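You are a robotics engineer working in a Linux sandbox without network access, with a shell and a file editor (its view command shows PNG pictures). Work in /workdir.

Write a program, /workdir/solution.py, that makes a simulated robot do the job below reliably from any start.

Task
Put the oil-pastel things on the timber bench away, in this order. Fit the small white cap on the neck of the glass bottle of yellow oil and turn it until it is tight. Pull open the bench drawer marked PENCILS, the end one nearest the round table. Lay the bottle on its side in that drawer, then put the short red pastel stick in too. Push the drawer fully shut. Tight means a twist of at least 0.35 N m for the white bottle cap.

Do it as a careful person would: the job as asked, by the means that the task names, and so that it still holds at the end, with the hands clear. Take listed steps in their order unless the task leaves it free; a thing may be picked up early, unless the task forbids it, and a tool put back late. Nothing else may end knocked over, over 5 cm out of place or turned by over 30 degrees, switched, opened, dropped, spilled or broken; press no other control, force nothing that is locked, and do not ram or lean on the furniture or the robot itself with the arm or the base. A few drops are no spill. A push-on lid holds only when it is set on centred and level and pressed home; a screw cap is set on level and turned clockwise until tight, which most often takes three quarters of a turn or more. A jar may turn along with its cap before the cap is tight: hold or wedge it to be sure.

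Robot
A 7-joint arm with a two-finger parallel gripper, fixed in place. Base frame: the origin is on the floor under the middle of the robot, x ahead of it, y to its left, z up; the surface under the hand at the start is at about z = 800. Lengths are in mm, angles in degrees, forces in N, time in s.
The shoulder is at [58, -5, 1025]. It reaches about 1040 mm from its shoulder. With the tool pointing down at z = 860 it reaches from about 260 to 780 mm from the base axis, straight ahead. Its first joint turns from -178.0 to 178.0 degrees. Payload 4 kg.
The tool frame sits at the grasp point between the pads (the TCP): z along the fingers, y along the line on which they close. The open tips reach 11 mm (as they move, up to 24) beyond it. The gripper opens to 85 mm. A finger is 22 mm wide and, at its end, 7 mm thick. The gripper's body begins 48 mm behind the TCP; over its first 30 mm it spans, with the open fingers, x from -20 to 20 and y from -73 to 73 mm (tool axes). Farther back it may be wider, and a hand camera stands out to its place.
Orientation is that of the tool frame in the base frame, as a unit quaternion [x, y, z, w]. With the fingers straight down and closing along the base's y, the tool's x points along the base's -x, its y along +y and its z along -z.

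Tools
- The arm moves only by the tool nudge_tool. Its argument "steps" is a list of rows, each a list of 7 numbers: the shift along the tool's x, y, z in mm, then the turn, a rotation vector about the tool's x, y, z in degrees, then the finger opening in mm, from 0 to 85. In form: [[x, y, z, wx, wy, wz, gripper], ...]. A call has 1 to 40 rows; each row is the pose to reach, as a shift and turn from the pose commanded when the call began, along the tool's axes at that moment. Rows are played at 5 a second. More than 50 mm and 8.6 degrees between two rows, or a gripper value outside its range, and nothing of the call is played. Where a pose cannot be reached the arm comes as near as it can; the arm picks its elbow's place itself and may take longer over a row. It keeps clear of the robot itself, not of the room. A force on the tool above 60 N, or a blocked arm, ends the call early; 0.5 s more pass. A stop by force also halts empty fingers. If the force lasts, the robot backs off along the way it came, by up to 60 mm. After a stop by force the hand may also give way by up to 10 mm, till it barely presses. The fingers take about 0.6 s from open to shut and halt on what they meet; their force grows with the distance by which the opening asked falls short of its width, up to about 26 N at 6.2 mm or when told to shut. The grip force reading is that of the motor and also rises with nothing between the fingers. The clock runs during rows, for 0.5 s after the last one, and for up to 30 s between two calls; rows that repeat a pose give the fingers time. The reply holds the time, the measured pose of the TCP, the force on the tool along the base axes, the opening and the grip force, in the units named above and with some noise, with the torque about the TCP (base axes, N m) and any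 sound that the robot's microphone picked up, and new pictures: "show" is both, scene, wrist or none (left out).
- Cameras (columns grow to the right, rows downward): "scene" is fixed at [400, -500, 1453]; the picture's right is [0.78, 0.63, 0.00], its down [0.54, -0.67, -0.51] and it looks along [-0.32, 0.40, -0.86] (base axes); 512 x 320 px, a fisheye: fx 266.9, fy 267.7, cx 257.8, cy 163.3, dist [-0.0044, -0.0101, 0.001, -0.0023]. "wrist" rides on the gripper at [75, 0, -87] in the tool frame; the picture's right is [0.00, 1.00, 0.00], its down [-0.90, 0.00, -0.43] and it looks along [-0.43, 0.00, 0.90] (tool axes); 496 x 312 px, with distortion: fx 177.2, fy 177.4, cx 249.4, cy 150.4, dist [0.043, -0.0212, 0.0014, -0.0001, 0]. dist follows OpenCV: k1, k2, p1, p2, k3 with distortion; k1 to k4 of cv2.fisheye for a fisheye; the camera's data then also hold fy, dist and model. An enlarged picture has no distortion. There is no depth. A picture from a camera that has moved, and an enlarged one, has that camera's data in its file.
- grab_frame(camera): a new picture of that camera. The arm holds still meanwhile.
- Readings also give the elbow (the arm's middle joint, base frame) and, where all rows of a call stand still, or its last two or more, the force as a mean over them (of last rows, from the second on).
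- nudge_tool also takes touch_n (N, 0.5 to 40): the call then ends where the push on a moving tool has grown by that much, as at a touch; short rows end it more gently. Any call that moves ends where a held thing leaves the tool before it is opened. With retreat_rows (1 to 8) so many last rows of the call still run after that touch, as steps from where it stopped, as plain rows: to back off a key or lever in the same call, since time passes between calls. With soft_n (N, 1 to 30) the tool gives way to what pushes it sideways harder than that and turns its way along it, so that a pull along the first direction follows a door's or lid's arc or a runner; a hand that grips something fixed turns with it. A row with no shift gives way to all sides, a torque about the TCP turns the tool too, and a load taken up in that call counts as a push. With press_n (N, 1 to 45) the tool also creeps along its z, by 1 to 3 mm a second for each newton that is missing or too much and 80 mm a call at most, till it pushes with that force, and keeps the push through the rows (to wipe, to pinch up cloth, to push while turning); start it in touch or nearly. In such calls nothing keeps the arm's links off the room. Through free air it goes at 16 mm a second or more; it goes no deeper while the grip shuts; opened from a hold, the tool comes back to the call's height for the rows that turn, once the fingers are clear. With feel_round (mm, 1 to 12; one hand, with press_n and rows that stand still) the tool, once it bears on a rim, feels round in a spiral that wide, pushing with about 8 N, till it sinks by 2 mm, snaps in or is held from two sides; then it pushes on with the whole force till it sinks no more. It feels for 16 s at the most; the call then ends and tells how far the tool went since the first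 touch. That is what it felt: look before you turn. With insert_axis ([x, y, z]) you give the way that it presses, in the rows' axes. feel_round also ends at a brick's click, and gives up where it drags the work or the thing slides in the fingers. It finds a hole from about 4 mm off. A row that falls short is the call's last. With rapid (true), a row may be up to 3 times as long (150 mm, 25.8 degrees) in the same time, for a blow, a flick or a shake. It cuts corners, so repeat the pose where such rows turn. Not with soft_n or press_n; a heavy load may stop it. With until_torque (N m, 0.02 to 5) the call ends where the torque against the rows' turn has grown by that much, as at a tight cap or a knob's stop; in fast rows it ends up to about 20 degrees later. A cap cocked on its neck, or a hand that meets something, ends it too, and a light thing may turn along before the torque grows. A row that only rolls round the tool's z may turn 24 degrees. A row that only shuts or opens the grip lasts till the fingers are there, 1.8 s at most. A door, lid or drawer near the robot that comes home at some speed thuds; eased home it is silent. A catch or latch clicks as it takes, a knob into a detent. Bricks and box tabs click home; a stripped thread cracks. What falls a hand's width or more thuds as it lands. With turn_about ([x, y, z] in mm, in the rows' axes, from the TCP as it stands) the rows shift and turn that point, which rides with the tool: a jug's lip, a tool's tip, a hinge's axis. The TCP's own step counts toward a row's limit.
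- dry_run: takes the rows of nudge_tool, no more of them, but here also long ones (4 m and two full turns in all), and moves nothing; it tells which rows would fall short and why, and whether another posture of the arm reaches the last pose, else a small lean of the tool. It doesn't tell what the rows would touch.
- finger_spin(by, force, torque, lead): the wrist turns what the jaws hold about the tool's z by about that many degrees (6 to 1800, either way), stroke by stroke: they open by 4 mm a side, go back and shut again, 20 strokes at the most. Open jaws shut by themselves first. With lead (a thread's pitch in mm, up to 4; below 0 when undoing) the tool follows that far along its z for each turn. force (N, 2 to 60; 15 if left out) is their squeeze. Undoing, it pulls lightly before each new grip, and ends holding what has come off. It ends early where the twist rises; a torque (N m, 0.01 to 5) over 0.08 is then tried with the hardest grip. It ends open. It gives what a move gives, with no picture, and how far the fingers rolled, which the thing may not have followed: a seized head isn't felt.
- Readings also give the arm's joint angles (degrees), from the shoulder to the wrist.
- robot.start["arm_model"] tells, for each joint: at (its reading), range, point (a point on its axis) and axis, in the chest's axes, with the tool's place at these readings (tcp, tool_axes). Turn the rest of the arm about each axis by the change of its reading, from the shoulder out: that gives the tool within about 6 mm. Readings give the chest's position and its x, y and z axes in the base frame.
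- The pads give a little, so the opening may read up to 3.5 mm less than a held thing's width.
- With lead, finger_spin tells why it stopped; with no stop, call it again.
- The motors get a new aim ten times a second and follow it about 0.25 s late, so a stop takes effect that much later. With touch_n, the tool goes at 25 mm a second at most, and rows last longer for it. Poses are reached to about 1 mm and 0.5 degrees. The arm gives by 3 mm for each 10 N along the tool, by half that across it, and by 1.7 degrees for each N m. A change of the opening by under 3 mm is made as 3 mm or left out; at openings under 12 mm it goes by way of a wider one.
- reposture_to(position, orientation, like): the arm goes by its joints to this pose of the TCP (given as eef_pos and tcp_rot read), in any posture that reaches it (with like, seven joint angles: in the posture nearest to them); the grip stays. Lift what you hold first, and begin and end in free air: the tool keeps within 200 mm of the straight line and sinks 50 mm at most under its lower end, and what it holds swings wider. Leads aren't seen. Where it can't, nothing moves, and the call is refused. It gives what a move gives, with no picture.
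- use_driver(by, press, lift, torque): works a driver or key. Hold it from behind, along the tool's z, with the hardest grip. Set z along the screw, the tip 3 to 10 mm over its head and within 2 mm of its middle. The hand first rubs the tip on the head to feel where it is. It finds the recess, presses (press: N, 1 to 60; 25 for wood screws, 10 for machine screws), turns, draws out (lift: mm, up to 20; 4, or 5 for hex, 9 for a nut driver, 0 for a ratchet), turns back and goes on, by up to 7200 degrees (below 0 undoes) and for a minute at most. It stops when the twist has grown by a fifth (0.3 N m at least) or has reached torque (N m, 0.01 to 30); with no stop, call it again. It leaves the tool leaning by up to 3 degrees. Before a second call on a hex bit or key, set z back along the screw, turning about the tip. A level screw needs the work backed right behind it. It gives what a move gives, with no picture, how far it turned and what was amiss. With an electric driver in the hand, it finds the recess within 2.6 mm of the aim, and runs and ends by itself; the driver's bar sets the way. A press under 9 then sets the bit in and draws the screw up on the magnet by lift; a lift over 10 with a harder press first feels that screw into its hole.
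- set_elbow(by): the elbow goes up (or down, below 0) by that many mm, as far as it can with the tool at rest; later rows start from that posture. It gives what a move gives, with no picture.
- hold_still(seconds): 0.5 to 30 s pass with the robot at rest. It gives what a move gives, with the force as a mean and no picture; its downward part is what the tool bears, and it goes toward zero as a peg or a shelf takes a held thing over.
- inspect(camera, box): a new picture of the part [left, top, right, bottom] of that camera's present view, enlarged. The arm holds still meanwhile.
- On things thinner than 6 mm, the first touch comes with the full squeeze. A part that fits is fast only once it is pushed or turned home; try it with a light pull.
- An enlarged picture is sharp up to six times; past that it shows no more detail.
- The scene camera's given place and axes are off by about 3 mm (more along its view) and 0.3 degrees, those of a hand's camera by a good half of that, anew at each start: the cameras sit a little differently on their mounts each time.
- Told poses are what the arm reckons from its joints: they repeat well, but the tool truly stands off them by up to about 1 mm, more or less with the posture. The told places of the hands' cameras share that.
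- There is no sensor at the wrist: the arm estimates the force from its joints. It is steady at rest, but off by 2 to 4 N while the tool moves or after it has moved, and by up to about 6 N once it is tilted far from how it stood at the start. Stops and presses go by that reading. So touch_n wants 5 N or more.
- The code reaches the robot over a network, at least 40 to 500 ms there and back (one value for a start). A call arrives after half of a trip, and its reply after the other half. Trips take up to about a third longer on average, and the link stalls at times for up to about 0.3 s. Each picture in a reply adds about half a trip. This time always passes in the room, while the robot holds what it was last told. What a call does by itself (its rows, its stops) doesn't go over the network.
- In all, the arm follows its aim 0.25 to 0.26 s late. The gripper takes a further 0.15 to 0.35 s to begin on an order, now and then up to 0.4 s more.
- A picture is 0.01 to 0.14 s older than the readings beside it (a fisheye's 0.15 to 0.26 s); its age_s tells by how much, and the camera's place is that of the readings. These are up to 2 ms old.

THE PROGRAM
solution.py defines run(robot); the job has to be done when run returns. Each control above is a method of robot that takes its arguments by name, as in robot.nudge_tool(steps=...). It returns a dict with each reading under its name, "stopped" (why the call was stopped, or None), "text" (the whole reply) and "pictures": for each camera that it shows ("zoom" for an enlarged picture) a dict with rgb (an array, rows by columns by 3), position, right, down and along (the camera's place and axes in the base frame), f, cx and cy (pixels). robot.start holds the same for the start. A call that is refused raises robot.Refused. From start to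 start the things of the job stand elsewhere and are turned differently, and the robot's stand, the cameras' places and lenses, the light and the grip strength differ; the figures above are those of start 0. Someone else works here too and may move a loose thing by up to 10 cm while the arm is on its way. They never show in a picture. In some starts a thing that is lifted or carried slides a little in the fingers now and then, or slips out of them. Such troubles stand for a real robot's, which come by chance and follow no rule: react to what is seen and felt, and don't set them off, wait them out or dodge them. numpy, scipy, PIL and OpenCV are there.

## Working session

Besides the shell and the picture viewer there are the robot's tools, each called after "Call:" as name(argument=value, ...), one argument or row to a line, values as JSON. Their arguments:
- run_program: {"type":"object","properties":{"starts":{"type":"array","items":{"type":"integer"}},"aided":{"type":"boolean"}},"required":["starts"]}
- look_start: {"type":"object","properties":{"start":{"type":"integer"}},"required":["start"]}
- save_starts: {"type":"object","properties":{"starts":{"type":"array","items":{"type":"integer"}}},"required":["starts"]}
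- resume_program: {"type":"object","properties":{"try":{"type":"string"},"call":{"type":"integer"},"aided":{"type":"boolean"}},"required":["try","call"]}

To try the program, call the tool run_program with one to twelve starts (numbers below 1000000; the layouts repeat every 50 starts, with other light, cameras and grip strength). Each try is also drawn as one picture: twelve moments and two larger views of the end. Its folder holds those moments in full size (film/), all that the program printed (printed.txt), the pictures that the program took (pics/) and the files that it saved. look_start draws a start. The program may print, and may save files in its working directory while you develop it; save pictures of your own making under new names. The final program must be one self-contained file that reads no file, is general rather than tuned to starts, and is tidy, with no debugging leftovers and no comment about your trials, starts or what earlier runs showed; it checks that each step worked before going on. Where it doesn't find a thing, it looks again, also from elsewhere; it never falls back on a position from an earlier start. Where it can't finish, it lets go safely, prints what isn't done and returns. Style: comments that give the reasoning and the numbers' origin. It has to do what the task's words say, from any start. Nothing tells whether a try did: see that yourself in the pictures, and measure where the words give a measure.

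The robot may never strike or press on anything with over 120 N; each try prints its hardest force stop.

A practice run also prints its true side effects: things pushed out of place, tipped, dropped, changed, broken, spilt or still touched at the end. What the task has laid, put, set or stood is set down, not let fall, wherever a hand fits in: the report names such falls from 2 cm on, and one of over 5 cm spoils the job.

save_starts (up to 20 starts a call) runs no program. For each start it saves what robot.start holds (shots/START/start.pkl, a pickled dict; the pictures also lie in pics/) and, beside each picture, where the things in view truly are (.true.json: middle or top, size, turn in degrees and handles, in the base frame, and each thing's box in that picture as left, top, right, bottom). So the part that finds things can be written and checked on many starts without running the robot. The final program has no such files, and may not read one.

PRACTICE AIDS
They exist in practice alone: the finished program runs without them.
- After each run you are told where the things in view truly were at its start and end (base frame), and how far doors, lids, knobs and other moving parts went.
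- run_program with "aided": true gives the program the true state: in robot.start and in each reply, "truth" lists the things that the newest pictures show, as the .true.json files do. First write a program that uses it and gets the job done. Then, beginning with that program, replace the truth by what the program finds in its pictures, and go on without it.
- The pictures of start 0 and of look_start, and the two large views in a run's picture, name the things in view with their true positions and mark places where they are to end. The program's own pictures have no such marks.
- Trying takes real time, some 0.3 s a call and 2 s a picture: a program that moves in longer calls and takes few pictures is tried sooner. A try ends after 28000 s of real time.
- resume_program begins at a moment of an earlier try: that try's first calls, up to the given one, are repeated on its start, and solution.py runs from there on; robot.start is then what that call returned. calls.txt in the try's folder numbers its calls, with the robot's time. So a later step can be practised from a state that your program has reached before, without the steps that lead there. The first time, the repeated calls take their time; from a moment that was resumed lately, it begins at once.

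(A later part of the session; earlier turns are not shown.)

```bash
cd /workdir; cat dev/parts/b_plan.py dev/parts/c0_thing.py
```

```text
# ---------------------------------------------------------------- planning

# The robot's own stand, measured in pictures.  The arm doesn't avoid it by
# itself, and the plate is as high as the drawer.
PLATE = box(np.eye(4), (-88, -132, 700), (162, 215, 740))
STAND = [PLATE,
         rod((0, 0, 0), (0, 0, 700), 75),                 # pedestal
         rod((-55, 165, 740), (-55, 165, 1500), 25),      # camera mast
         rod((-50, 165, 1545), (-10, 150, 1545), 65)]     # its head

WRIST_BEHIND_TCP = 309.5          # from robot.start["arm_model"]
WRIST_REACH = (255.0, 727.0)      # from the shoulder, with the elbow 4+ deg off its ends

# Spheres that cover the hand, but for the finger tips, which are meant to come
# close to things: x, y, z in the tool frame, radius, and y's share of the opening.
HAND = np.array([(0, 0, -250, 48, 0), (0, 0, -200, 46, 0), (0, 0, -155, 44, 0), (0, 0, -112, 42, 0),
                 (0, 0, -76, 30, 0), (80, 0, -98, 22, 0), (55, 0, -120, 20, 0)]      # .. camera, bracket
                + [(x, side * y, z, radius, side * share) for side in (-1, 1) for x, y, z, radius, share in
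                   ((56, 28, -160, 26, 0), (0, 41, -72, 22, 0.125), (0, 18, -40, 17, 0.425), (0, 4, -10, 12, 0.5))])

# A chain of poses joined by straight moves, and the fingers' widest opening on it.
Plan = namedtuple("Plan", "poses opening cost note", defaults=(0.0, None))


def chains_of(plans):
    """The plans' poses as one array; each chain rests at its end until all are equally long."""
    length = max(2, *(len(plan.poses) for plan in plans))
    return np.array([plan.poses + plan.poses[-1:] * (length - len(plan.poses)) for plan in plans])


class Planner:
    """The arm's kinematics, and the choice of a way and a posture for a move."""

    def __init__(self, start):
        model = start["arm_model"]
        chest = make_pose(start["chest position"], np.array(start["chest axes"]).T)
        self.zero = np.array(model["at"])
        self.low, self.high = np.array(model["range"], float).T
        self.points = to_base(chest, model["point"])
        self.axes = unit(np.array(model["axis"]) @ chest[:3, :3].T)
        self.tool = chest @ make_pose(model["tcp"], np.array(model["tool_axes"]).T)
        self.shoulder = at_height(self.points[0], self.points[1][2])
        self.column = rod(at_height(self.shoulder, 740), self.shoulder, 65)

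    def forward(self, joints):
        """Tool poses, and the joints' points and axes, for many postures at once."""
        angles = np.radians(joints - self.zero)[..., None, None]
        moved = np.tile(np.eye(4), (len(joints), 1, 1))
        points, axes = np.empty((2, len(joints), 7, 3))
        for j, (point, axis) in enumerate(zip(self.points, self.axes)):
            rotation = moved[:, :3, :3]
            points[:, j], axes[:, j] = rotation @ point + moved[:, :3, 3], rotation @ axis
            skew = np.cross(np.eye(3), axis)
            rotation = rotation @ (np.eye(3) + np.sin(angles[:, j]) * skew
                                   + (1 - np.cos(angles[:, j])) * (skew @ skew))
            moved[:, :3, :3], moved[:, :3, 3] = rotation, points[:, j] - rotation @ point
        return moved @ self.tool, points, axes

    def solve(self, targets, joints, rounds):
        """Least-motion inverse kinematics, which is how the arm itself follows
        rows.  Gives the joints and the error left (1 degree counts as 5 mm)."""
        lever = 300.0
        for left in range(rounds, -1, -1):
            poses, points, axes = self.forward(joints)
            twist = Rotation.from_matrix(targets[:, :3, :3] @ poses[:, :3, :3].transpose(0, 2, 1))
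            error = np.hstack([targets[:, :3, 3] - poses[:, :3, 3], lever * twist.as_rotvec()])
            if left == 0 or np.abs(error).max() < 0.3:
                return joints, np.linalg.norm(error, axis=1)
            rates = np.concatenate([np.cross(axes, poses[:, None, :3, 3] - points), lever * axes], axis=2)
            damped = rates.transpose(0, 2, 1) @ rates + 100 * np.eye(6)
            step = np.degrees(rates @ np.linalg.solve(damped, error[..., None]))[..., 0]
            joints = joints + step * np.minimum(1, 25 / (np.abs(step).max(axis=1, keepdims=True) + 1e-9))

    def hand_clearance(self, poses, obstacles, opening):
        local = HAND[:, :3] + np.multiply.outer(opening, np.outer(HAND[:, 4], (0, 1, 0)))
        centres = local @ np.swapaxes(poses[..., :3, :3], -1, -2) + poses[..., None, :3, 3]
        return (distance_from(obstacles + STAND + [self.column], centres) - HAND[:, 3]).min(axis=-1)

    def clearance(self, joints, obstacles, opening):
        """The least gap that the arm leaves.  Its links, some 45 mm in radius,
        count as thicker because their place is only predicted."""
        poses, points, _ = self.forward(joints)
        shoulder, elbow, wrist = points[:, 1, None], points[:, 3, None], points[:, 5, None]
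        upper = shoulder + np.linspace(0.3, 1, 8)[:, None] * (elbow - shoulder)
        fore = elbow + np.linspace(0.2, 1, 5)[:, None] * (wrist - elbow)
        links = distance_from(obstacles + STAND, np.concatenate([upper, fore], axis=1)).min(axis=1)
        links = np.minimum(links, self.column(fore).min(axis=1))
        return np.minimum(links - 72, self.hand_clearance(poses, obstacles, opening))

    def joint_room(self, joints):
        return np.minimum(joints - self.low, self.high - joints).min(axis=-1)

    def within_reach(self, poses):
        wrists = poses[..., :3, 3] - WRIST_BEHIND_TCP * poses[..., :3, 2]
        reach = np.linalg.norm(wrists - self.shoulder, axis=-1)
        return (reach > WRIST_REACH[0]) & (reach < WRIST_REACH[1])

    def sift(self, plans, obstacles):
        """The plans, cheapest first, that pass a quick test of their single poses, the arm's links aside."""
        if not plans:
            return []
        poses, openings = chains_of(plans), np.array([[plan.opening] for plan in plans])
        fit = self.within_reach(poses) & (self.hand_clearance(poses, obstacles, openings) > 4)
        return sorted(itertools.compress(plans, fit.all(axis=1)), key=lambda plan: plan.cost)

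    def postures(self, targets):
        """Postures for each pose: seven places of the elbow, the wrist bent either way."""
        swings = np.tile([0.0, -15, 15, -32, 32, -50, 50], len(targets))
        owner = np.repeat(np.arange(len(targets)), 7)
        wrists = targets[owner, :3, 3] - WRIST_BEHIND_TCP * targets[owner, :3, 2] - self.shoulder
        seeds = np.tile([0.0, 45, 0, 80, 0, 60, 0], (len(owner), 1))
        seeds[:, 0], seeds[:, 2] = heading_of(wrists.T) + swings, 2 * swings
        joints, error = self.solve(targets[owner], seeds, 40)
        flipped = joints * [1, 1, 1, 1, 1, -1, 1] + [0, 0, 0, 0, 180, 0, 180]
        joints = wrapped(np.vstack([joints, flipped]))
        good = (np.tile(error, 2) < 1) & (self.joint_room(joints) > 3)
        return joints[good], np.tile(owner, 2)[good]

    def choose(self, plans, obstacles, now):
        """The best of some plans and the posture to begin it in, or None.

        Each plan is played through from each posture, and is rated by the least
        room that it leaves to obstacles and to the joints' ends.
        """
        plans = self.sift(plans, obstacles)
        for first in range(0, min(len(plans), 800), 100):
            batch = plans[first:first + 100]
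            chains = chains_of(batch)
            openings, costs = np.array([(plan.opening, plan.cost) for plan in batch]).T
            starts, owner = self.postures(chains[:, 0])
            room = self.play(chains[owner], starts, obstacles, openings[owner])
            if (room > 0).any():
                effort = 0.02 * np.abs(starts - now).max(axis=1) + 0.04 * np.abs(starts[:, 2])
                best = np.argmax(np.where(room > 0, room - effort - costs[owner], -np.inf))
                return batch[owner[best]], starts[best]
        return None

    def play(self, chains, joints, obstacles, openings):
        """The least room along each chain, up to 25; 0 where it can't be followed."""
        room, joints = np.full(len(chains), 25.0), joints.copy()
        for leg in range(chains.shape[1] - 1):
            begin, end = chains[:, leg], chains[:, leg + 1]
            shift = end[:, :3, 3] - begin[:, :3, 3]
            twist = Rotation.from_matrix(end[:, :3, :3] @ begin[:, :3, :3].transpose(0, 2, 1)).as_rotvec()
            steps = 1 + int(max(np.linalg.norm(shift, axis=1).max(initial=0) / 35,
                                np.degrees(np.linalg.norm(twist, axis=1).max(initial=0)) / 12))
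            for part in np.linspace(0, 1, steps + 1)[1:]:
                live = np.flatnonzero(room > 0)
                if not len(live):
                    return room
                targets = begin[live]
                targets[:, :3, 3] += part * shift[live]
                targets[:, :3, :3] = Rotation.from_rotvec(part * twist[live]).as_matrix() @ targets[:, :3, :3]
                reached, error = self.solve(targets, joints[live], 4)
                here = np.minimum(self.clearance(reached, obstacles, openings[live]) - 3,
                                  2 * (self.joint_room(reached) - 5))
                # A leap of the joints means a singular posture on the way.
                smooth = (error < 2) & (np.abs(reached - joints[live]).max(axis=1) < 35)
                room[live], joints[live] = np.where(smooth, np.minimum(room[live], here), 0), reached
        return room

    def route(self, now, goal, obstacles, opening):
        """Postures to pass from now to goal: straight if that is clear, else by one more."""
        need = min(15, self.clearance(np.array([now, goal]), obstacles, opening).min() - 3)

        def clear(a, b):
            steps = np.linspace(a, b, 2 + int(np.abs(b - a).max() / 4))
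            return self.clearance(steps, obstacles, opening).min() >= need
        if clear(now, goal):
            return [goal]
        random = np.random.default_rng(0)
        spread = random.normal(size=(600, 7)) * random.uniform(5, 50, size=(600, 1))
        vias = np.clip((now + goal) / 2 + spread, self.low + 8, self.high - 8)
        vias = vias[self.clearance(vias, obstacles, opening) > need + 10]
        for via in sorted(vias, key=lambda q: np.linalg.norm(q - now) + np.linalg.norm(q - goal)):
            if clear(now, via) and clear(via, goal):
                return [via, goal]
        raise Stuck("the arm has no clear way")


# ---------------------------------------------------------------- moving

class Hand:
    """The robot's calls, in terms of base-frame poses."""

    def __init__(self, robot):
        self.robot = robot
        self.planner = Planner(robot.start)
        self.reading = robot.start
        self.opening = 85.0
        self.trail = []               # while something is carried: the poses since it was taken

    @property
    def pose(self):
        return make_pose(self.reading["eef_pos"], Rotation.from_quat(self.reading["tcp_rot"]).as_matrix())

    @property
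    def position(self):
        return np.array(self.reading["eef_pos"])

    @property
    def joints(self):
        return np.array(self.reading["joint angles"])

    @property
    def width(self):
        return self.reading["grip_width"]

    def play(self, rows, **options):
        """Play rows of shift and turn; tells whether they ran to their end."""
        steps = [[*map(float, row), float(self.opening)] for row in rows]
        width = self.width
        self.reading = self.robot.nudge_tool(steps=steps, **options)
        if self.trail and (self.width < width - 5 or "left the tool" in str(self.reading["stopped"])):
            raise Slipped()
        return not self.reading["stopped"]

    def row_to(self, target):
        relative = np.linalg.inv(self.pose) @ target
        return np.r_[relative[:3, 3], Rotation.from_matrix(relative[:3, :3]).as_rotvec(degrees=True)]

    def move(self, target, speed=200.0, spin=40.0, **options):
        """Go straight to a pose, easing in and out; speeds are the peaks, per second."""
        whole = self.row_to(target)
        # Rows come 5 a second; a cosine ramp peaks at pi / 2 times its mean speed.
        count = 1 + int(5 * np.pi / 2 * max(np.linalg.norm(whole[:3]) / speed, np.linalg.norm(whole[3:]) / spin))
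        if count > 40:
            halfway = self.pose @ make_pose(whole[:3] / 2, Rotation.from_rotvec(whole[3:] / 2, degrees=True).as_matrix())
            return self.move(halfway, speed, spin, **options) and self.move(target, speed, spin, **options)
        return self.play(np.outer((1 - np.cos(np.pi * np.arange(1, count + 1) / count)) / 2, whole), **options)

    def go(self, *targets, within=4.0, **options):
        """Moves through free air, which have to arrive.  A move ends some 1 mm off,
        differently each time, and more after a push; then it is made again."""
        for target in targets:
            for _ in range(4):
                # An arm that sags under a new load may pass for blocked, so it goes on once more, by touch.
                if not self.move(target, **options) and not self.move(target, 60, touch_n=15):
                    raise Slipped() if self.trail else Stuck("the arm was stopped on its way")
                miss = np.linalg.norm(self.position - target[:3, 3])
                if miss < within:
                    break
            if miss > 12:
                raise Stuck("the arm didn't get where it was sent")
            if self.trail:
                self.trail.append(target)

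    def settle(self, target):
        self.go(target, within=0.9)

    def press(self, force, rows=6):
        self.play(np.zeros((rows, 6)), press_n=force)

    def turn_step(self, angle, shift=(0, 0, 0), rows=5, **options):
        """Roll a little with the fingers pointing down, and shift early on the way.
        Gives the horizontal force on the hand, x and y, and the torque against the roll."""
        parts = np.arange(1, rows + 1) / rows
        self.play(np.hstack([np.outer(np.minimum(1, 2 * parts), shift @ self.pose[:3, :3]),
                             np.outer(parts, (0, 0, angle))]), **options)
        return np.r_[self.reading["force"][:2], self.reading["moment"][2]]

    def twist(self, angle, speed, **options):
        """Roll about the fingers, clockwise as seen from behind them."""
        count = int(np.ceil(5 * abs(angle) / speed))
        return self.play(np.outer(np.arange(1, count + 1) / count, [0, 0, 0, 0, 0, angle]), **options)

    def feel(self, target, force=6.0, speed=20.0):
        """Creep toward a pose; tells whether something was touched on the way."""
        whole = self.row_to(target)
        count = min(40, 1 + int(5 * np.linalg.norm(whole[:3]) / speed))
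        return not self.play(np.outer(np.arange(1, count + 1) / count, whole), touch_n=force)

    def grip(self, opening):
        """Open or shut the fingers and wait for them; gives their width."""
        self.opening, self.trail = opening, []
        self.play(np.zeros((3, 6)))
        return self.width

    def travel(self, goal, obstacles):
        """Go by the joints to a posture."""
        for posture in self.planner.route(self.joints, goal, obstacles, self.opening):
            self.reposture(posture)

    def reposture(self, goal, splits=4):
        """The robot picks another, unchecked way when the tool would stray far
        from the straight line or sink, so such moves are made in halves."""
        if np.abs(goal - self.joints).max() < 1:
            return
        poses = self.planner.forward(np.linspace(self.joints, goal, 15))[0]
        path = poses[:, :3, 3]
        strays = np.linalg.norm(path - np.linspace(path[0], path[-1], 15), axis=1).max() > 140
        sinks = path[:, 2].min() < min(path[0, 2], path[-1, 2]) - 35
        if not (strays or sinks) or not splits:
            try:
                self.reading = self.robot.reposture_to(
                    position=path[-1].tolist(), like=goal.tolist(),
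                    orientation=Rotation.from_matrix(poses[-1, :3, :3]).as_quat().tolist())
            except self.robot.Refused:
                if not splits:
                    raise Stuck("the arm found no way to its next posture")
            else:
                if self.reading["stopped"]:
                    raise Stuck("the arm was stopped on its way")
                return
        self.reposture((self.joints + goal) / 2, splits - 1)
        self.reposture(goal, splits - 1)


# ---------------------------------------------------------------- seeing

CAMERA_IN_TOOL = np.array([75.0, 0.0, -87.0])


class Thing(namedtuple("Thing", "name middle heading lying capped inverted", defaults=(0.0, False, False, False))):
    """A loose thing; the heading of one that lies is that from its foot to its top."""

    @property
    def radius(self):
        return {"cap": CAP_RADIUS, "bottle": BOTTLE_RADIUS, "pastel": PASTEL_WIDTH / 2}[self.name]

    @property
    def length(self):
        bottle = CAPPED_HEIGHT if self.capped else BOTTLE_HEIGHT
        return {"cap": CAP_HEIGHT, "bottle": bottle, "pastel": PASTEL_LENGTH}[self.name]

    @property
    def floor(self):
        """The height of what it rests on."""
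        return self.middle[2] - (self.radius if self.lying else self.length / 2)

    @property
    def on_top(self):
        """On the bench, not in the drawer."""
        return self.middle[2] > BENCH_Z

    @property
    def footprint(self):
        return max(self.length / 2, self.radius) if self.lying else self.radius

    def ends(self):
        """The ends of a rod of the thing's radius that about covers it."""
        half = max(self.length / 2 - self.radius / 2, 1) * (level(self.heading) if self.lying else UP)
        return self.middle - half, self.middle + half

    def resting_on(self, floor):
        return self._replace(middle=self.middle + (floor - self.floor) * UP)

    def shift_by(self, shifts):
        """Its middles and headings after rows of x, y and a third number: how far
        it rises if it stands, and how far its end swings if it lies."""
        return (self.middle + shifts * (1, 1, not self.lying),
                self.heading + np.degrees(shifts[..., 2] / self.footprint) * self.lying)

    def shifted(self, shift):
        middle, heading = self.shift_by(shift)
        return self._replace(middle=middle, heading=heading)

    def turn_to(self, other):
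        if not self.lying:
            return 0.0
        return wrapped(other.heading - self.heading, 360 if self.name == "bottle" else 180)

    def change_to(self, other):
        """How far it has moved at the most, to lie as the other does."""
        if (other.lying, other.inverted) != (self.lying, self.inverted):
            return np.inf
        return np.linalg.norm(other.middle - self.middle) + np.radians(abs(self.turn_to(other))) * self.footprint

    def carry_along(self, pose, other):
        """A pose that is to the other as the given one is to this."""
        rotation = turn("z", self.turn_to(other))
        return make_pose(other.middle + rotation @ (pose[:3, 3] - self.middle), rotation @ pose[:3, :3])
```

```bash
cd /workdir; cat dev/parts/c1_eyes.py
```

```text
class View:
    """A picture with its camera, taken with the hand at a pose and the fingers at a width."""

    def __init__(self, picture, pose, width):
        self.position = np.array(picture["position"], float)
        self.axes = np.column_stack([picture["right"], picture["down"], picture["along"]])
        self.focal = np.array([picture["f"], picture.get("fy", picture["f"])])
        self.centre = np.array([picture["cx"], picture["cy"]])
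        self.distortion = np.array(picture.get("dist", np.zeros(5)), float)
        self.size = np.array(picture["rgb"].shape[1::-1])
        # Differences of logarithms don't depend on the exposure or the colour cast.
        red, green, blue = np.log(np.moveaxis(picture["rgb"], 2, 0).astype(np.float32) + 12)
        self.bright = green
        self.white = blue + 2 * (blue - red)        # white over wood over oil
        self.plain = blue - red                     # steel over wood, in sun or shade
        self.red = red - 1.5 * green + 0.5 * blue   # the pastel over wood and oil
        self.pale = green + 6 * np.minimum(green - red, -0.03)      # the bench top over soil and mulch
        # What the gripper hides: the hulls of its fingers and its body, in the tool frame.
        half, tip = width / 2, 26 - width / 7
        finger = np.array([(12, half - 2, tip), (12, half + 10, tip), (-12, half - 2, tip - 20), (14, 75, -55),
                           (14, 42 + 0.7 * half, -27), (20, 0.7 * half - 4, -60), (20, 0.7 * half, -80), (20, 75, -80)])
        self.hidden = np.zeros(green.shape, np.uint8)
        for part in (finger, finger * (1, -1, 1), list(itertools.product([20], (-45, 45), (-52, -80)))):
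            cv2.fillConvexPoly(self.hidden, cv2.convexHull(self.project(to_base(pose, part)).astype(np.int32)), 1)

    def project(self, points):
        """Column and row of points; far outside the picture for those that are behind."""
        local = (points - self.position) @ self.axes
        flat = local[..., :2] / np.maximum(local[..., 2:], 1e-3)
        x, y = flat[..., :1], flat[..., 1:]
        k1, k2, p1, p2, k3 = self.distortion
        # The polynomial holds within the picture only, and would fold far points back into it.
        square = np.minimum(x * x + y * y, 3)
        bend = 1 + square * (k1 + square * (k2 + square * k3)) + 2 * np.clip(p1 * y + p2 * x, -0.01, 0.01)
        return np.clip((flat * bend + square * (p2, p1)) * self.focal + self.centre, -9999, 9999)

    def pixel_size(self, point):
        """In mm, at a point."""
        return np.linalg.norm(point - self.position) / self.focal[0]

    def sample(self, image, points):
        """An image's values at rows of points; NaN outside of it and behind the gripper."""
        return cv2.remap(np.where(self.hidden, np.float32("nan"), image), self.project(points).astype(np.float32),
                         None, cv2.INTER_LINEAR, borderValue=np.nan)

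    def edge_score(self, image, points, tangents, weights, reach):
        """How well each row of points lies on edges of the image, from -1 to 1.

        Seen along its tangent, an edge is to be higher on the left.  It is
        sampled reach mm to either side; no one point counts for too much.
        """
        image = blurred(image, np.clip(0.5 * reach / self.pixel_size(points.mean(axis=(0, 1))), 0.5, 12))
        across = reach * unit(np.cross(tangents, points - self.position))
        step = np.nan_to_num(self.sample(image, points + across) - self.sample(image, points - across))
        return step / (np.abs(step) + 0.25) @ weights / weights.sum()


def blurred(image, pixels):
    return cv2.GaussianBlur(image, (0, 0), pixels)


def climb(score, start, reach, finest):
    """Refine three numbers, all in mm, on ever finer grids; gives them and their score."""
    steps = np.array(list(itertools.product(range(-2, 3), repeat=3)))
    while True:
        for _ in range(4):
            tries = start + 0.5 * reach * steps
            scores = score(tries, reach)
            start = tries[np.argmax(scores)]
            if np.abs(steps[np.argmax(scores)]).max() < 2:
                break
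        if reach <= finest:
            return start, scores.max()
        reach /= 2


def polyline(corners, spacing):
    """Points and tangents along straight edges."""
    points = [np.linspace(a, b, int(np.linalg.norm(b - a) / spacing) + 2)[1:-1]
              for a, b in zip(np.array(corners[:-1], float), corners[1:])]
    return np.vstack(points), np.vstack([np.tile(unit(row[-1] - row[0]), (len(row), 1)) for row in points])


# ---- the bench

def rough_bench(views):
    """A first bench frame, or None: its top is pale and smooth, the ground darker or speckled."""
    cell, half, arm = 16.0, 150, 75
    offsets = cell * np.arange(-half, half + 1)
    plane = np.dstack([*np.meshgrid(offsets, offsets), np.full((len(offsets),) * 2, BENCH_Z)])
    votes = []
    for view in views:
        grain = np.abs(blurred(view.bright, 1.2) - blurred(view.bright, 3))
        # In sun and shade this is about 9.5 for the top, and 7 to 8 for the ground.
        smooth = blurred(view.bright, 3) - np.log(blurred(grain, 3) + 0.003)
        votes.append(view.sample(np.tanh(smooth - 8.4), plane))
    votes = (np.nansum(votes, axis=0) / np.maximum(np.isfinite(votes).sum(axis=0), 1)).astype(np.float32)
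    corners, around = plane[arm:-arm, arm:-arm], plane[half - arm:half + arm + 1, half - arm:half + arm + 1]
    best, bench = 0, None
    for heading in range(0, 360, 3):
        inward, left = level(heading), level(heading + 90)
        x, y = around @ inward, around @ left
        # Left out are the canvases, the chairs, and the drawers' fronts that may show under the edge.
        bare = (x > 0) & (y < 0) & (x < np.where(y > CLUTTER_Y, 650, CLUTTER_X))
        ground = ((x < -40) | (y > 20) & (x < 300)) * np.exp(-np.maximum(-x, y).clip(0) / 300)
        template = bare - ground - 0.5 * ((y > 0) & (y < 100) & (x > 300))
        beside_robot = np.maximum(corners @ inward, -corners @ left) > 150
        scores = cv2.matchTemplate(votes, template.astype(np.float32), cv2.TM_CCORR)
        _, score, _, (column, row) = cv2.minMaxLoc(scores, beside_robot.astype(np.uint8))
        if score > best:
            best, bench = score, make_pose(at_height(corners[row, column], 0), turn("z", heading))
    return bench


def fit_bench(views, bench):
    """Refine a bench frame on the top's two edges; gives it, and the score of the worse edge."""
    edges = [polyline([(700, 0, BENCH_Z), (0, 0, BENCH_Z)], 10), polyline([(0, 0, BENCH_Z), (0, -900, BENCH_Z)], 10)]

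    def frames(tries):
        return np.array([bench @ make_pose((x, y, 0), turn("z", np.degrees(swing / 400))) for x, y, swing in tries])

    def scores(tries, reach):
        moves = frames(tries).transpose(0, 2, 1)
        for points, tangents in edges:
            shown = [np.isfinite(view.sample(view.pale, to_base(bench, [points]))[0]) + 1e-6 for view in views]
            yield sum(weights.sum() * view.edge_score(view.pale, points @ moves[:, :3, :3] + moves[:, 3:, :3],
                                                      tangents @ moves[:, :3, :3], weights, reach)
                      for view, weights in zip(views, shown)) / max(np.sum(shown), 20)
    best, _ = climb(lambda tries, reach: sum(scores(tries, reach)), np.zeros(3), 24, 3)
    return frames([best])[0], min(scores([best], 6))[0]


# ---- the things

# Outlines of round things, as seen from any side.  A row holds a point, its tangent
# and a weight.  Points and tangents count along four ways: toward the camera across
# the axis, to the picture's right, along the axis from the foot, and the picture's up.

def rim(height, radius, begin, end, weight, count=12):
    """Part of a circle round the axis; 0 degrees is nearest to the camera.
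    With rising angles the whiter side is above the near half, and within the far one."""
    angle, way = np.radians(np.linspace(begin, end, count)), np.sign(end - begin)
    cos, sin, one = np.cos(angle), np.sin(angle), np.ones(count)
    return np.column_stack([radius * cos, radius * sin, height * one, 0 * one,
                            -way * sin, way * cos, 0 * one, 0 * one, weight / count * one])


def flanks(begin, end, radius, weight, count=4):
    """Both sides of a cylinder; with rising heights it is whiter than what is behind it."""
    return np.array([(0, side * radius, height, 0, 0, 0, side * np.sign(end - begin), 0, weight / count / 2)
                     for side in (-1, 1) for height in np.linspace(begin, end, count)])


def dome(height, radius, weight, count=5):
    """Both sides of a dark half ball, short of its top."""
    return np.array([(0, side * radius * np.cos(angle), height, radius * np.sin(angle),
                      0, np.sin(angle), 0, -side * np.cos(angle), weight / count / 2)
                     for side in (-1, 1) for angle in np.radians(np.linspace(0, 35, count))])


def stick_ends(length, weight):
    """The upper and lower edges at both ends of a square stick."""
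    return np.array([(near, across, height, 0, 0, way, 0, 0, weight / 8)
                     for height, way in ((0, 1), (length, -1)) for near in (-5, 5) for across in (-3, 3)])


# Heights and radii as fitted to wrist pictures.  The glass neck hardly shows; the white ring under it does.
RING = np.vstack([rim(119.0, 15.1, -90, 90, 2), rim(125.2, 12.5, 80, -80, 1.5)])
LABEL = np.vstack([rim(76.2, BOTTLE_RADIUS, 75, -75, 2), rim(19.3, BOTTLE_RADIUS, -75, 75, 1)])
BODY = np.vstack([LABEL, flanks(90, 80, BOTTLE_RADIUS, 1, 2), dome(90, BOTTLE_RADIUS, 1)])
CAPPED_TOP = np.vstack([rim(119.0, 15.1, -70, 70, 1.5), rim(146.1, 17.3, 100, 260, 1), flanks(128, 143, 17.3, 1.5)])
CAP = np.vstack([rim(21.3, 17.3, 90, 270, 4.5), flanks(5, 16, 17.3, 1, 2),
                 rim(21.3, 17.3, -80, 80, 2), rim(0, 17.3, -80, 80, 2.5)])
# Of a cap on its side, the end that faces the camera counts as its top.
LYING_CAP = np.vstack([rim(21.3, 17.3, 90, 270, 4), flanks(4, 18, 17.3, 3, 3), rim(0, 17.3, -80, 80, 3)])
CAP_HOLLOW = rim(21.5, 13.9, 180, -165, 1, 24)
HELD_CAP = np.vstack([rim(21.3, 17.15, 110, 250, 1, 20), rim(0, 17.15, -80, 80, 1, 20)])
PASTEL = np.vstack([flanks(4, PASTEL_LENGTH - 4, 6.8, 2, 8), stick_ends(PASTEL_LENGTH, 1)])
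HANDLE_BAR = flanks(-40, 40, 4.1, 1, 10)
# The PENCILS label, from the bar's middle along the bench's axes.
HANDLE_LABEL = polyline([(37.5, 40, 29), (37.5, -40, 29), (37.5, -40, 49.3), (37.5, 40, 49.3), (37.5, 40, 29)], 5)

# In an enlarged picture a thing in full view scores about 0.7, and other things 0.2 to 0.4.
# The bottle scores less where the gap in its label faces the camera.
ENOUGH, SURE = {"bottle": 0.38, "cap": 0.5, "pastel": 0.5}, 0.6


def lay_out(view, outline, feet, axes):
    """An outline's points, tangents and weights, for things with these feet and axes."""
    axes = np.broadcast_to(axes, feet.shape)
    back = unit(view.position - feet - outline[:, 2].mean() * axes)
    right = unit(np.cross(axes, back) + 1e-9)
    ways = np.stack([np.cross(right, axes), right, axes, np.cross(back, right)], axis=1)
    return feet[:, None] + outline[:, :4] @ ways, outline[:, 4:8] @ ways, outline[:, 8]


def rate(view, thing, shifts, reach, outline=None):
    """How well a picture shows the thing after each of those shifts."""
    if outline is None:
        bottle = np.vstack([BODY, CAPPED_TOP if thing.capped else RING])
        outline = {"cap": LYING_CAP if thing.lying else CAP, "pastel": PASTEL, "bottle": bottle}[thing.name]
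    middles, headings = thing.shift_by(shifts)
    angles = np.radians(headings)
    axes = np.column_stack([np.cos(angles), np.sin(angles), 0 * angles]) if thing.lying else UP
    image = view.red if thing.name == "pastel" else view.white
    return view.edge_score(image, *lay_out(view, outline, middles - thing.length / 2 * axes, axes), reach)


def fit(view, thing):
    """The thing as it best fits a picture near its given place, and the score."""
    def score(shifts, reach):
        # Its height is known, but for the few mm that the camera may be off.
        return rate(view, thing, shifts, reach) - 0.003 * (shifts[:, 2] * (not thing.lying)) ** 2
    finest = max(2.0 if thing.lying else 0.5, 1.2 * view.pixel_size(thing.middle))
    best, quality = climb(score, np.zeros(3), 4.0, finest)
    return thing.shifted(best), quality


def scan(view, thing, places, count):
    """The likeliest few of many places for a thing, well apart, as fits with their scores."""
    angles = np.arange(0, 180 if thing.name == "pastel" else 360, 15 if thing.lying else 360)
    shifts = np.vstack([np.column_stack([(places - thing.middle)[:, :2], np.full(len(places), swing)])
                        for swing in np.radians(angles) * thing.footprint])
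    scores = np.concatenate([rate(view, thing, part, 4.0) for part in np.array_split(shifts, 1 + len(shifts) // 4000)])
    found = []
    for _ in range(count):
        best = shifts[np.argmax(scores)]
        found.append(fit(view, thing.shifted(best)))
        scores[np.linalg.norm((shifts - best)[:, :2], axis=1) < 25] = -1
    return found


def disc(centre, radius, spacing=4.0):
    """A horizontal grid of points."""
    offsets = spacing * np.arange(-(radius // spacing), radius // spacing + 1)
    return centre + np.array([(x, y, 0) for x in offsets for y in offsets if np.hypot(x, y) <= radius])


class Eyes:
    """Takes wrist pictures and finds things in them."""

    def __init__(self, hand):
        self.hand = hand
        # The camera rides on the hand, so one picture tells where a point will lie in any other.
        self.first_pose = hand.pose
        self.first_view = View(hand.reading["pictures"]["wrist"], hand.pose, hand.width)

    def view(self):
        picture = self.hand.robot.grab_frame(camera="wrist")["pictures"]["wrist"]
        return View(picture, self.hand.pose, self.hand.width)

    def zoom(self, point, span, width=None):
        """An enlarged picture that shows span mm round a point.  It has an exposure of
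        its own, and so also shows what the sun bleaches in the whole picture."""
        first = self.first_view
        point = to_base(self.first_pose, to_local(self.hand.pose, point))
        pixels = first.project(point + span / 2 * np.vstack([first.axes.T[:2], -first.axes.T[:2]]))
        extent = first.size * np.clip((np.ptp(pixels, axis=0) / first.size).max(), 0.17, 1)
        corner = np.clip(pixels.mean(axis=0) - extent / 2, 0, first.size - extent)
        reply = self.hand.robot.inspect(camera="wrist", box=[int(edge) for edge in (*corner, *(corner + extent))])
        return View(reply["pictures"]["zoom"], self.hand.pose, width or self.hand.width)

    def close_look(self, thing):
        """The best fit within 30 mm of a thing's supposed place, and its score."""
        view = self.zoom(thing.middle, thing.length + 75)
        places = disc(thing.middle, 30)
        if thing.name != "cap":
            return max(scan(view, thing, places, 2), key=lambda found: found[1])
        # A cap that fell may be on its side or its back.  From afar, one that stands looks much like one that lies.
        states = [Thing("cap", thing.middle, lying=lying).resting_on(BENCH_Z) for lying in (False, True)]
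        cap, score = max((found for state in states for found in scan(view, state, places, 2)),
                         key=lambda found: found[1] - 0.07 * found[0].lying)
        # The edge of its dark hollow scores 0.7; its plain top, under 0.2.
        hollow = view.edge_score(view.bright, *lay_out(view, CAP_HOLLOW, at_height(cap.middle, cap.floor)[None], UP), 1.5)
        return cap._replace(inverted=not cap.lying and hollow[0] > 0.35), score

    def find(self, view, guesses, best=None, best_score=0):
        """Look in a picture for a thing, given as pairs of how and where it may lie.  Its likeliest
        places are then checked in enlarged pictures.  Gives it, or else the best that was known."""
        likely = [found for thing, places in guesses for found in scan(view, thing, places, 3)]
        for thing, score in sorted(likely, key=lambda found: -found[1])[:3]:
            if score > 0.6 * ENOUGH[thing.name] and best_score < SURE:
                thing, score = self.close_look(thing)
                if score > max(best_score, ENOUGH[thing.name]):
                    best, best_score = thing, score
        return best

    def find_again(self, thing):
        """A thing where it was, or as far off as someone may have moved it; else None."""
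        seen, score = self.close_look(thing)
        if score > SURE or score > ENOUGH[thing.name] and thing.change_to(seen) < 10:
            return seen
        return self.find(self.view(), [(thing, disc(thing.middle, 130))], seen if score > ENOUGH[thing.name] else None, score)

    def sag(self, bottle, gripped):
        """How far the capped bottle, which stood as given when it was gripped from that pose,
        has since slid toward its foot.  The picture is read as if the hand were still there."""
        view, back = self.view(), gripped @ np.linalg.inv(self.hand.pose)
        view.position, view.axes = to_base(back, view.position), back[:3, :3] @ view.axes
        shifts = np.vstack([disc(-drop * UP, 4.5, 1.5) for drop in range(-4, 45, 2)])
        return -shifts[np.argmax(rate(view, bottle, shifts, 1.5, CAPPED_TOP)), 2]

    def cap_and_neck(self, cap, bottle):
        """The held cap's middle and the mouth of the bottle under it, each None if it
        doesn't show.  Both come from one picture, so that the camera's errors cancel."""
        view = self.zoom(cap.middle - 15 * UP, 75, width=85.0)
        places = []
        for thing, outline, enough in ((cap, HELD_CAP, 0.35), (bottle, RING, 0.55)):
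            shifts = np.vstack([disc(height * UP, 10, 1.5) for height in (-6, -3, 0, 3)])
            start = shifts[np.argmax(rate(view, thing, shifts, 1.5, outline))]
            best, score = climb(lambda tries, reach: rate(view, thing, tries, reach, outline), start, 1.0, 0.25)
            places.append(thing.middle + best if score > enough else None)
        middle, neck = places
        return middle, None if neck is None else neck + BOTTLE_HEIGHT / 2 * UP

    def find_handle(self, bench, expected):
        """The middle of the bar that has the label over it, anywhere along the drawer's way, or None."""
        axes = bench[:3, :3].T
        for span in (170, 1000):
            view = self.zoom(expected + 15 * UP, span)

            def score(shifts, reach):
                middles = expected + shifts @ axes
                points, tangents = (rows @ axes for rows in HANDLE_LABEL)
                bar = view.edge_score(view.plain, *lay_out(view, HANDLE_BAR, middles, axes[1]), reach)
                label = view.edge_score(view.white, middles[:, None] + points, tangents, np.ones(len(points)), reach)
                return (bar + label) / 2 - 0.001 * shifts[:, 2] ** 2
            shifts = np.array(list(itertools.product(range(-300, 301, 4), range(-16, 17, 4), (-3, 0, 3))), float)
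            best, quality = climb(score, shifts[np.argmax(score(shifts, 3.0))], 2.0, max(1.0, view.pixel_size(expected)))
            if quality > 0.38:
                return expected + best @ axes
        return None
```

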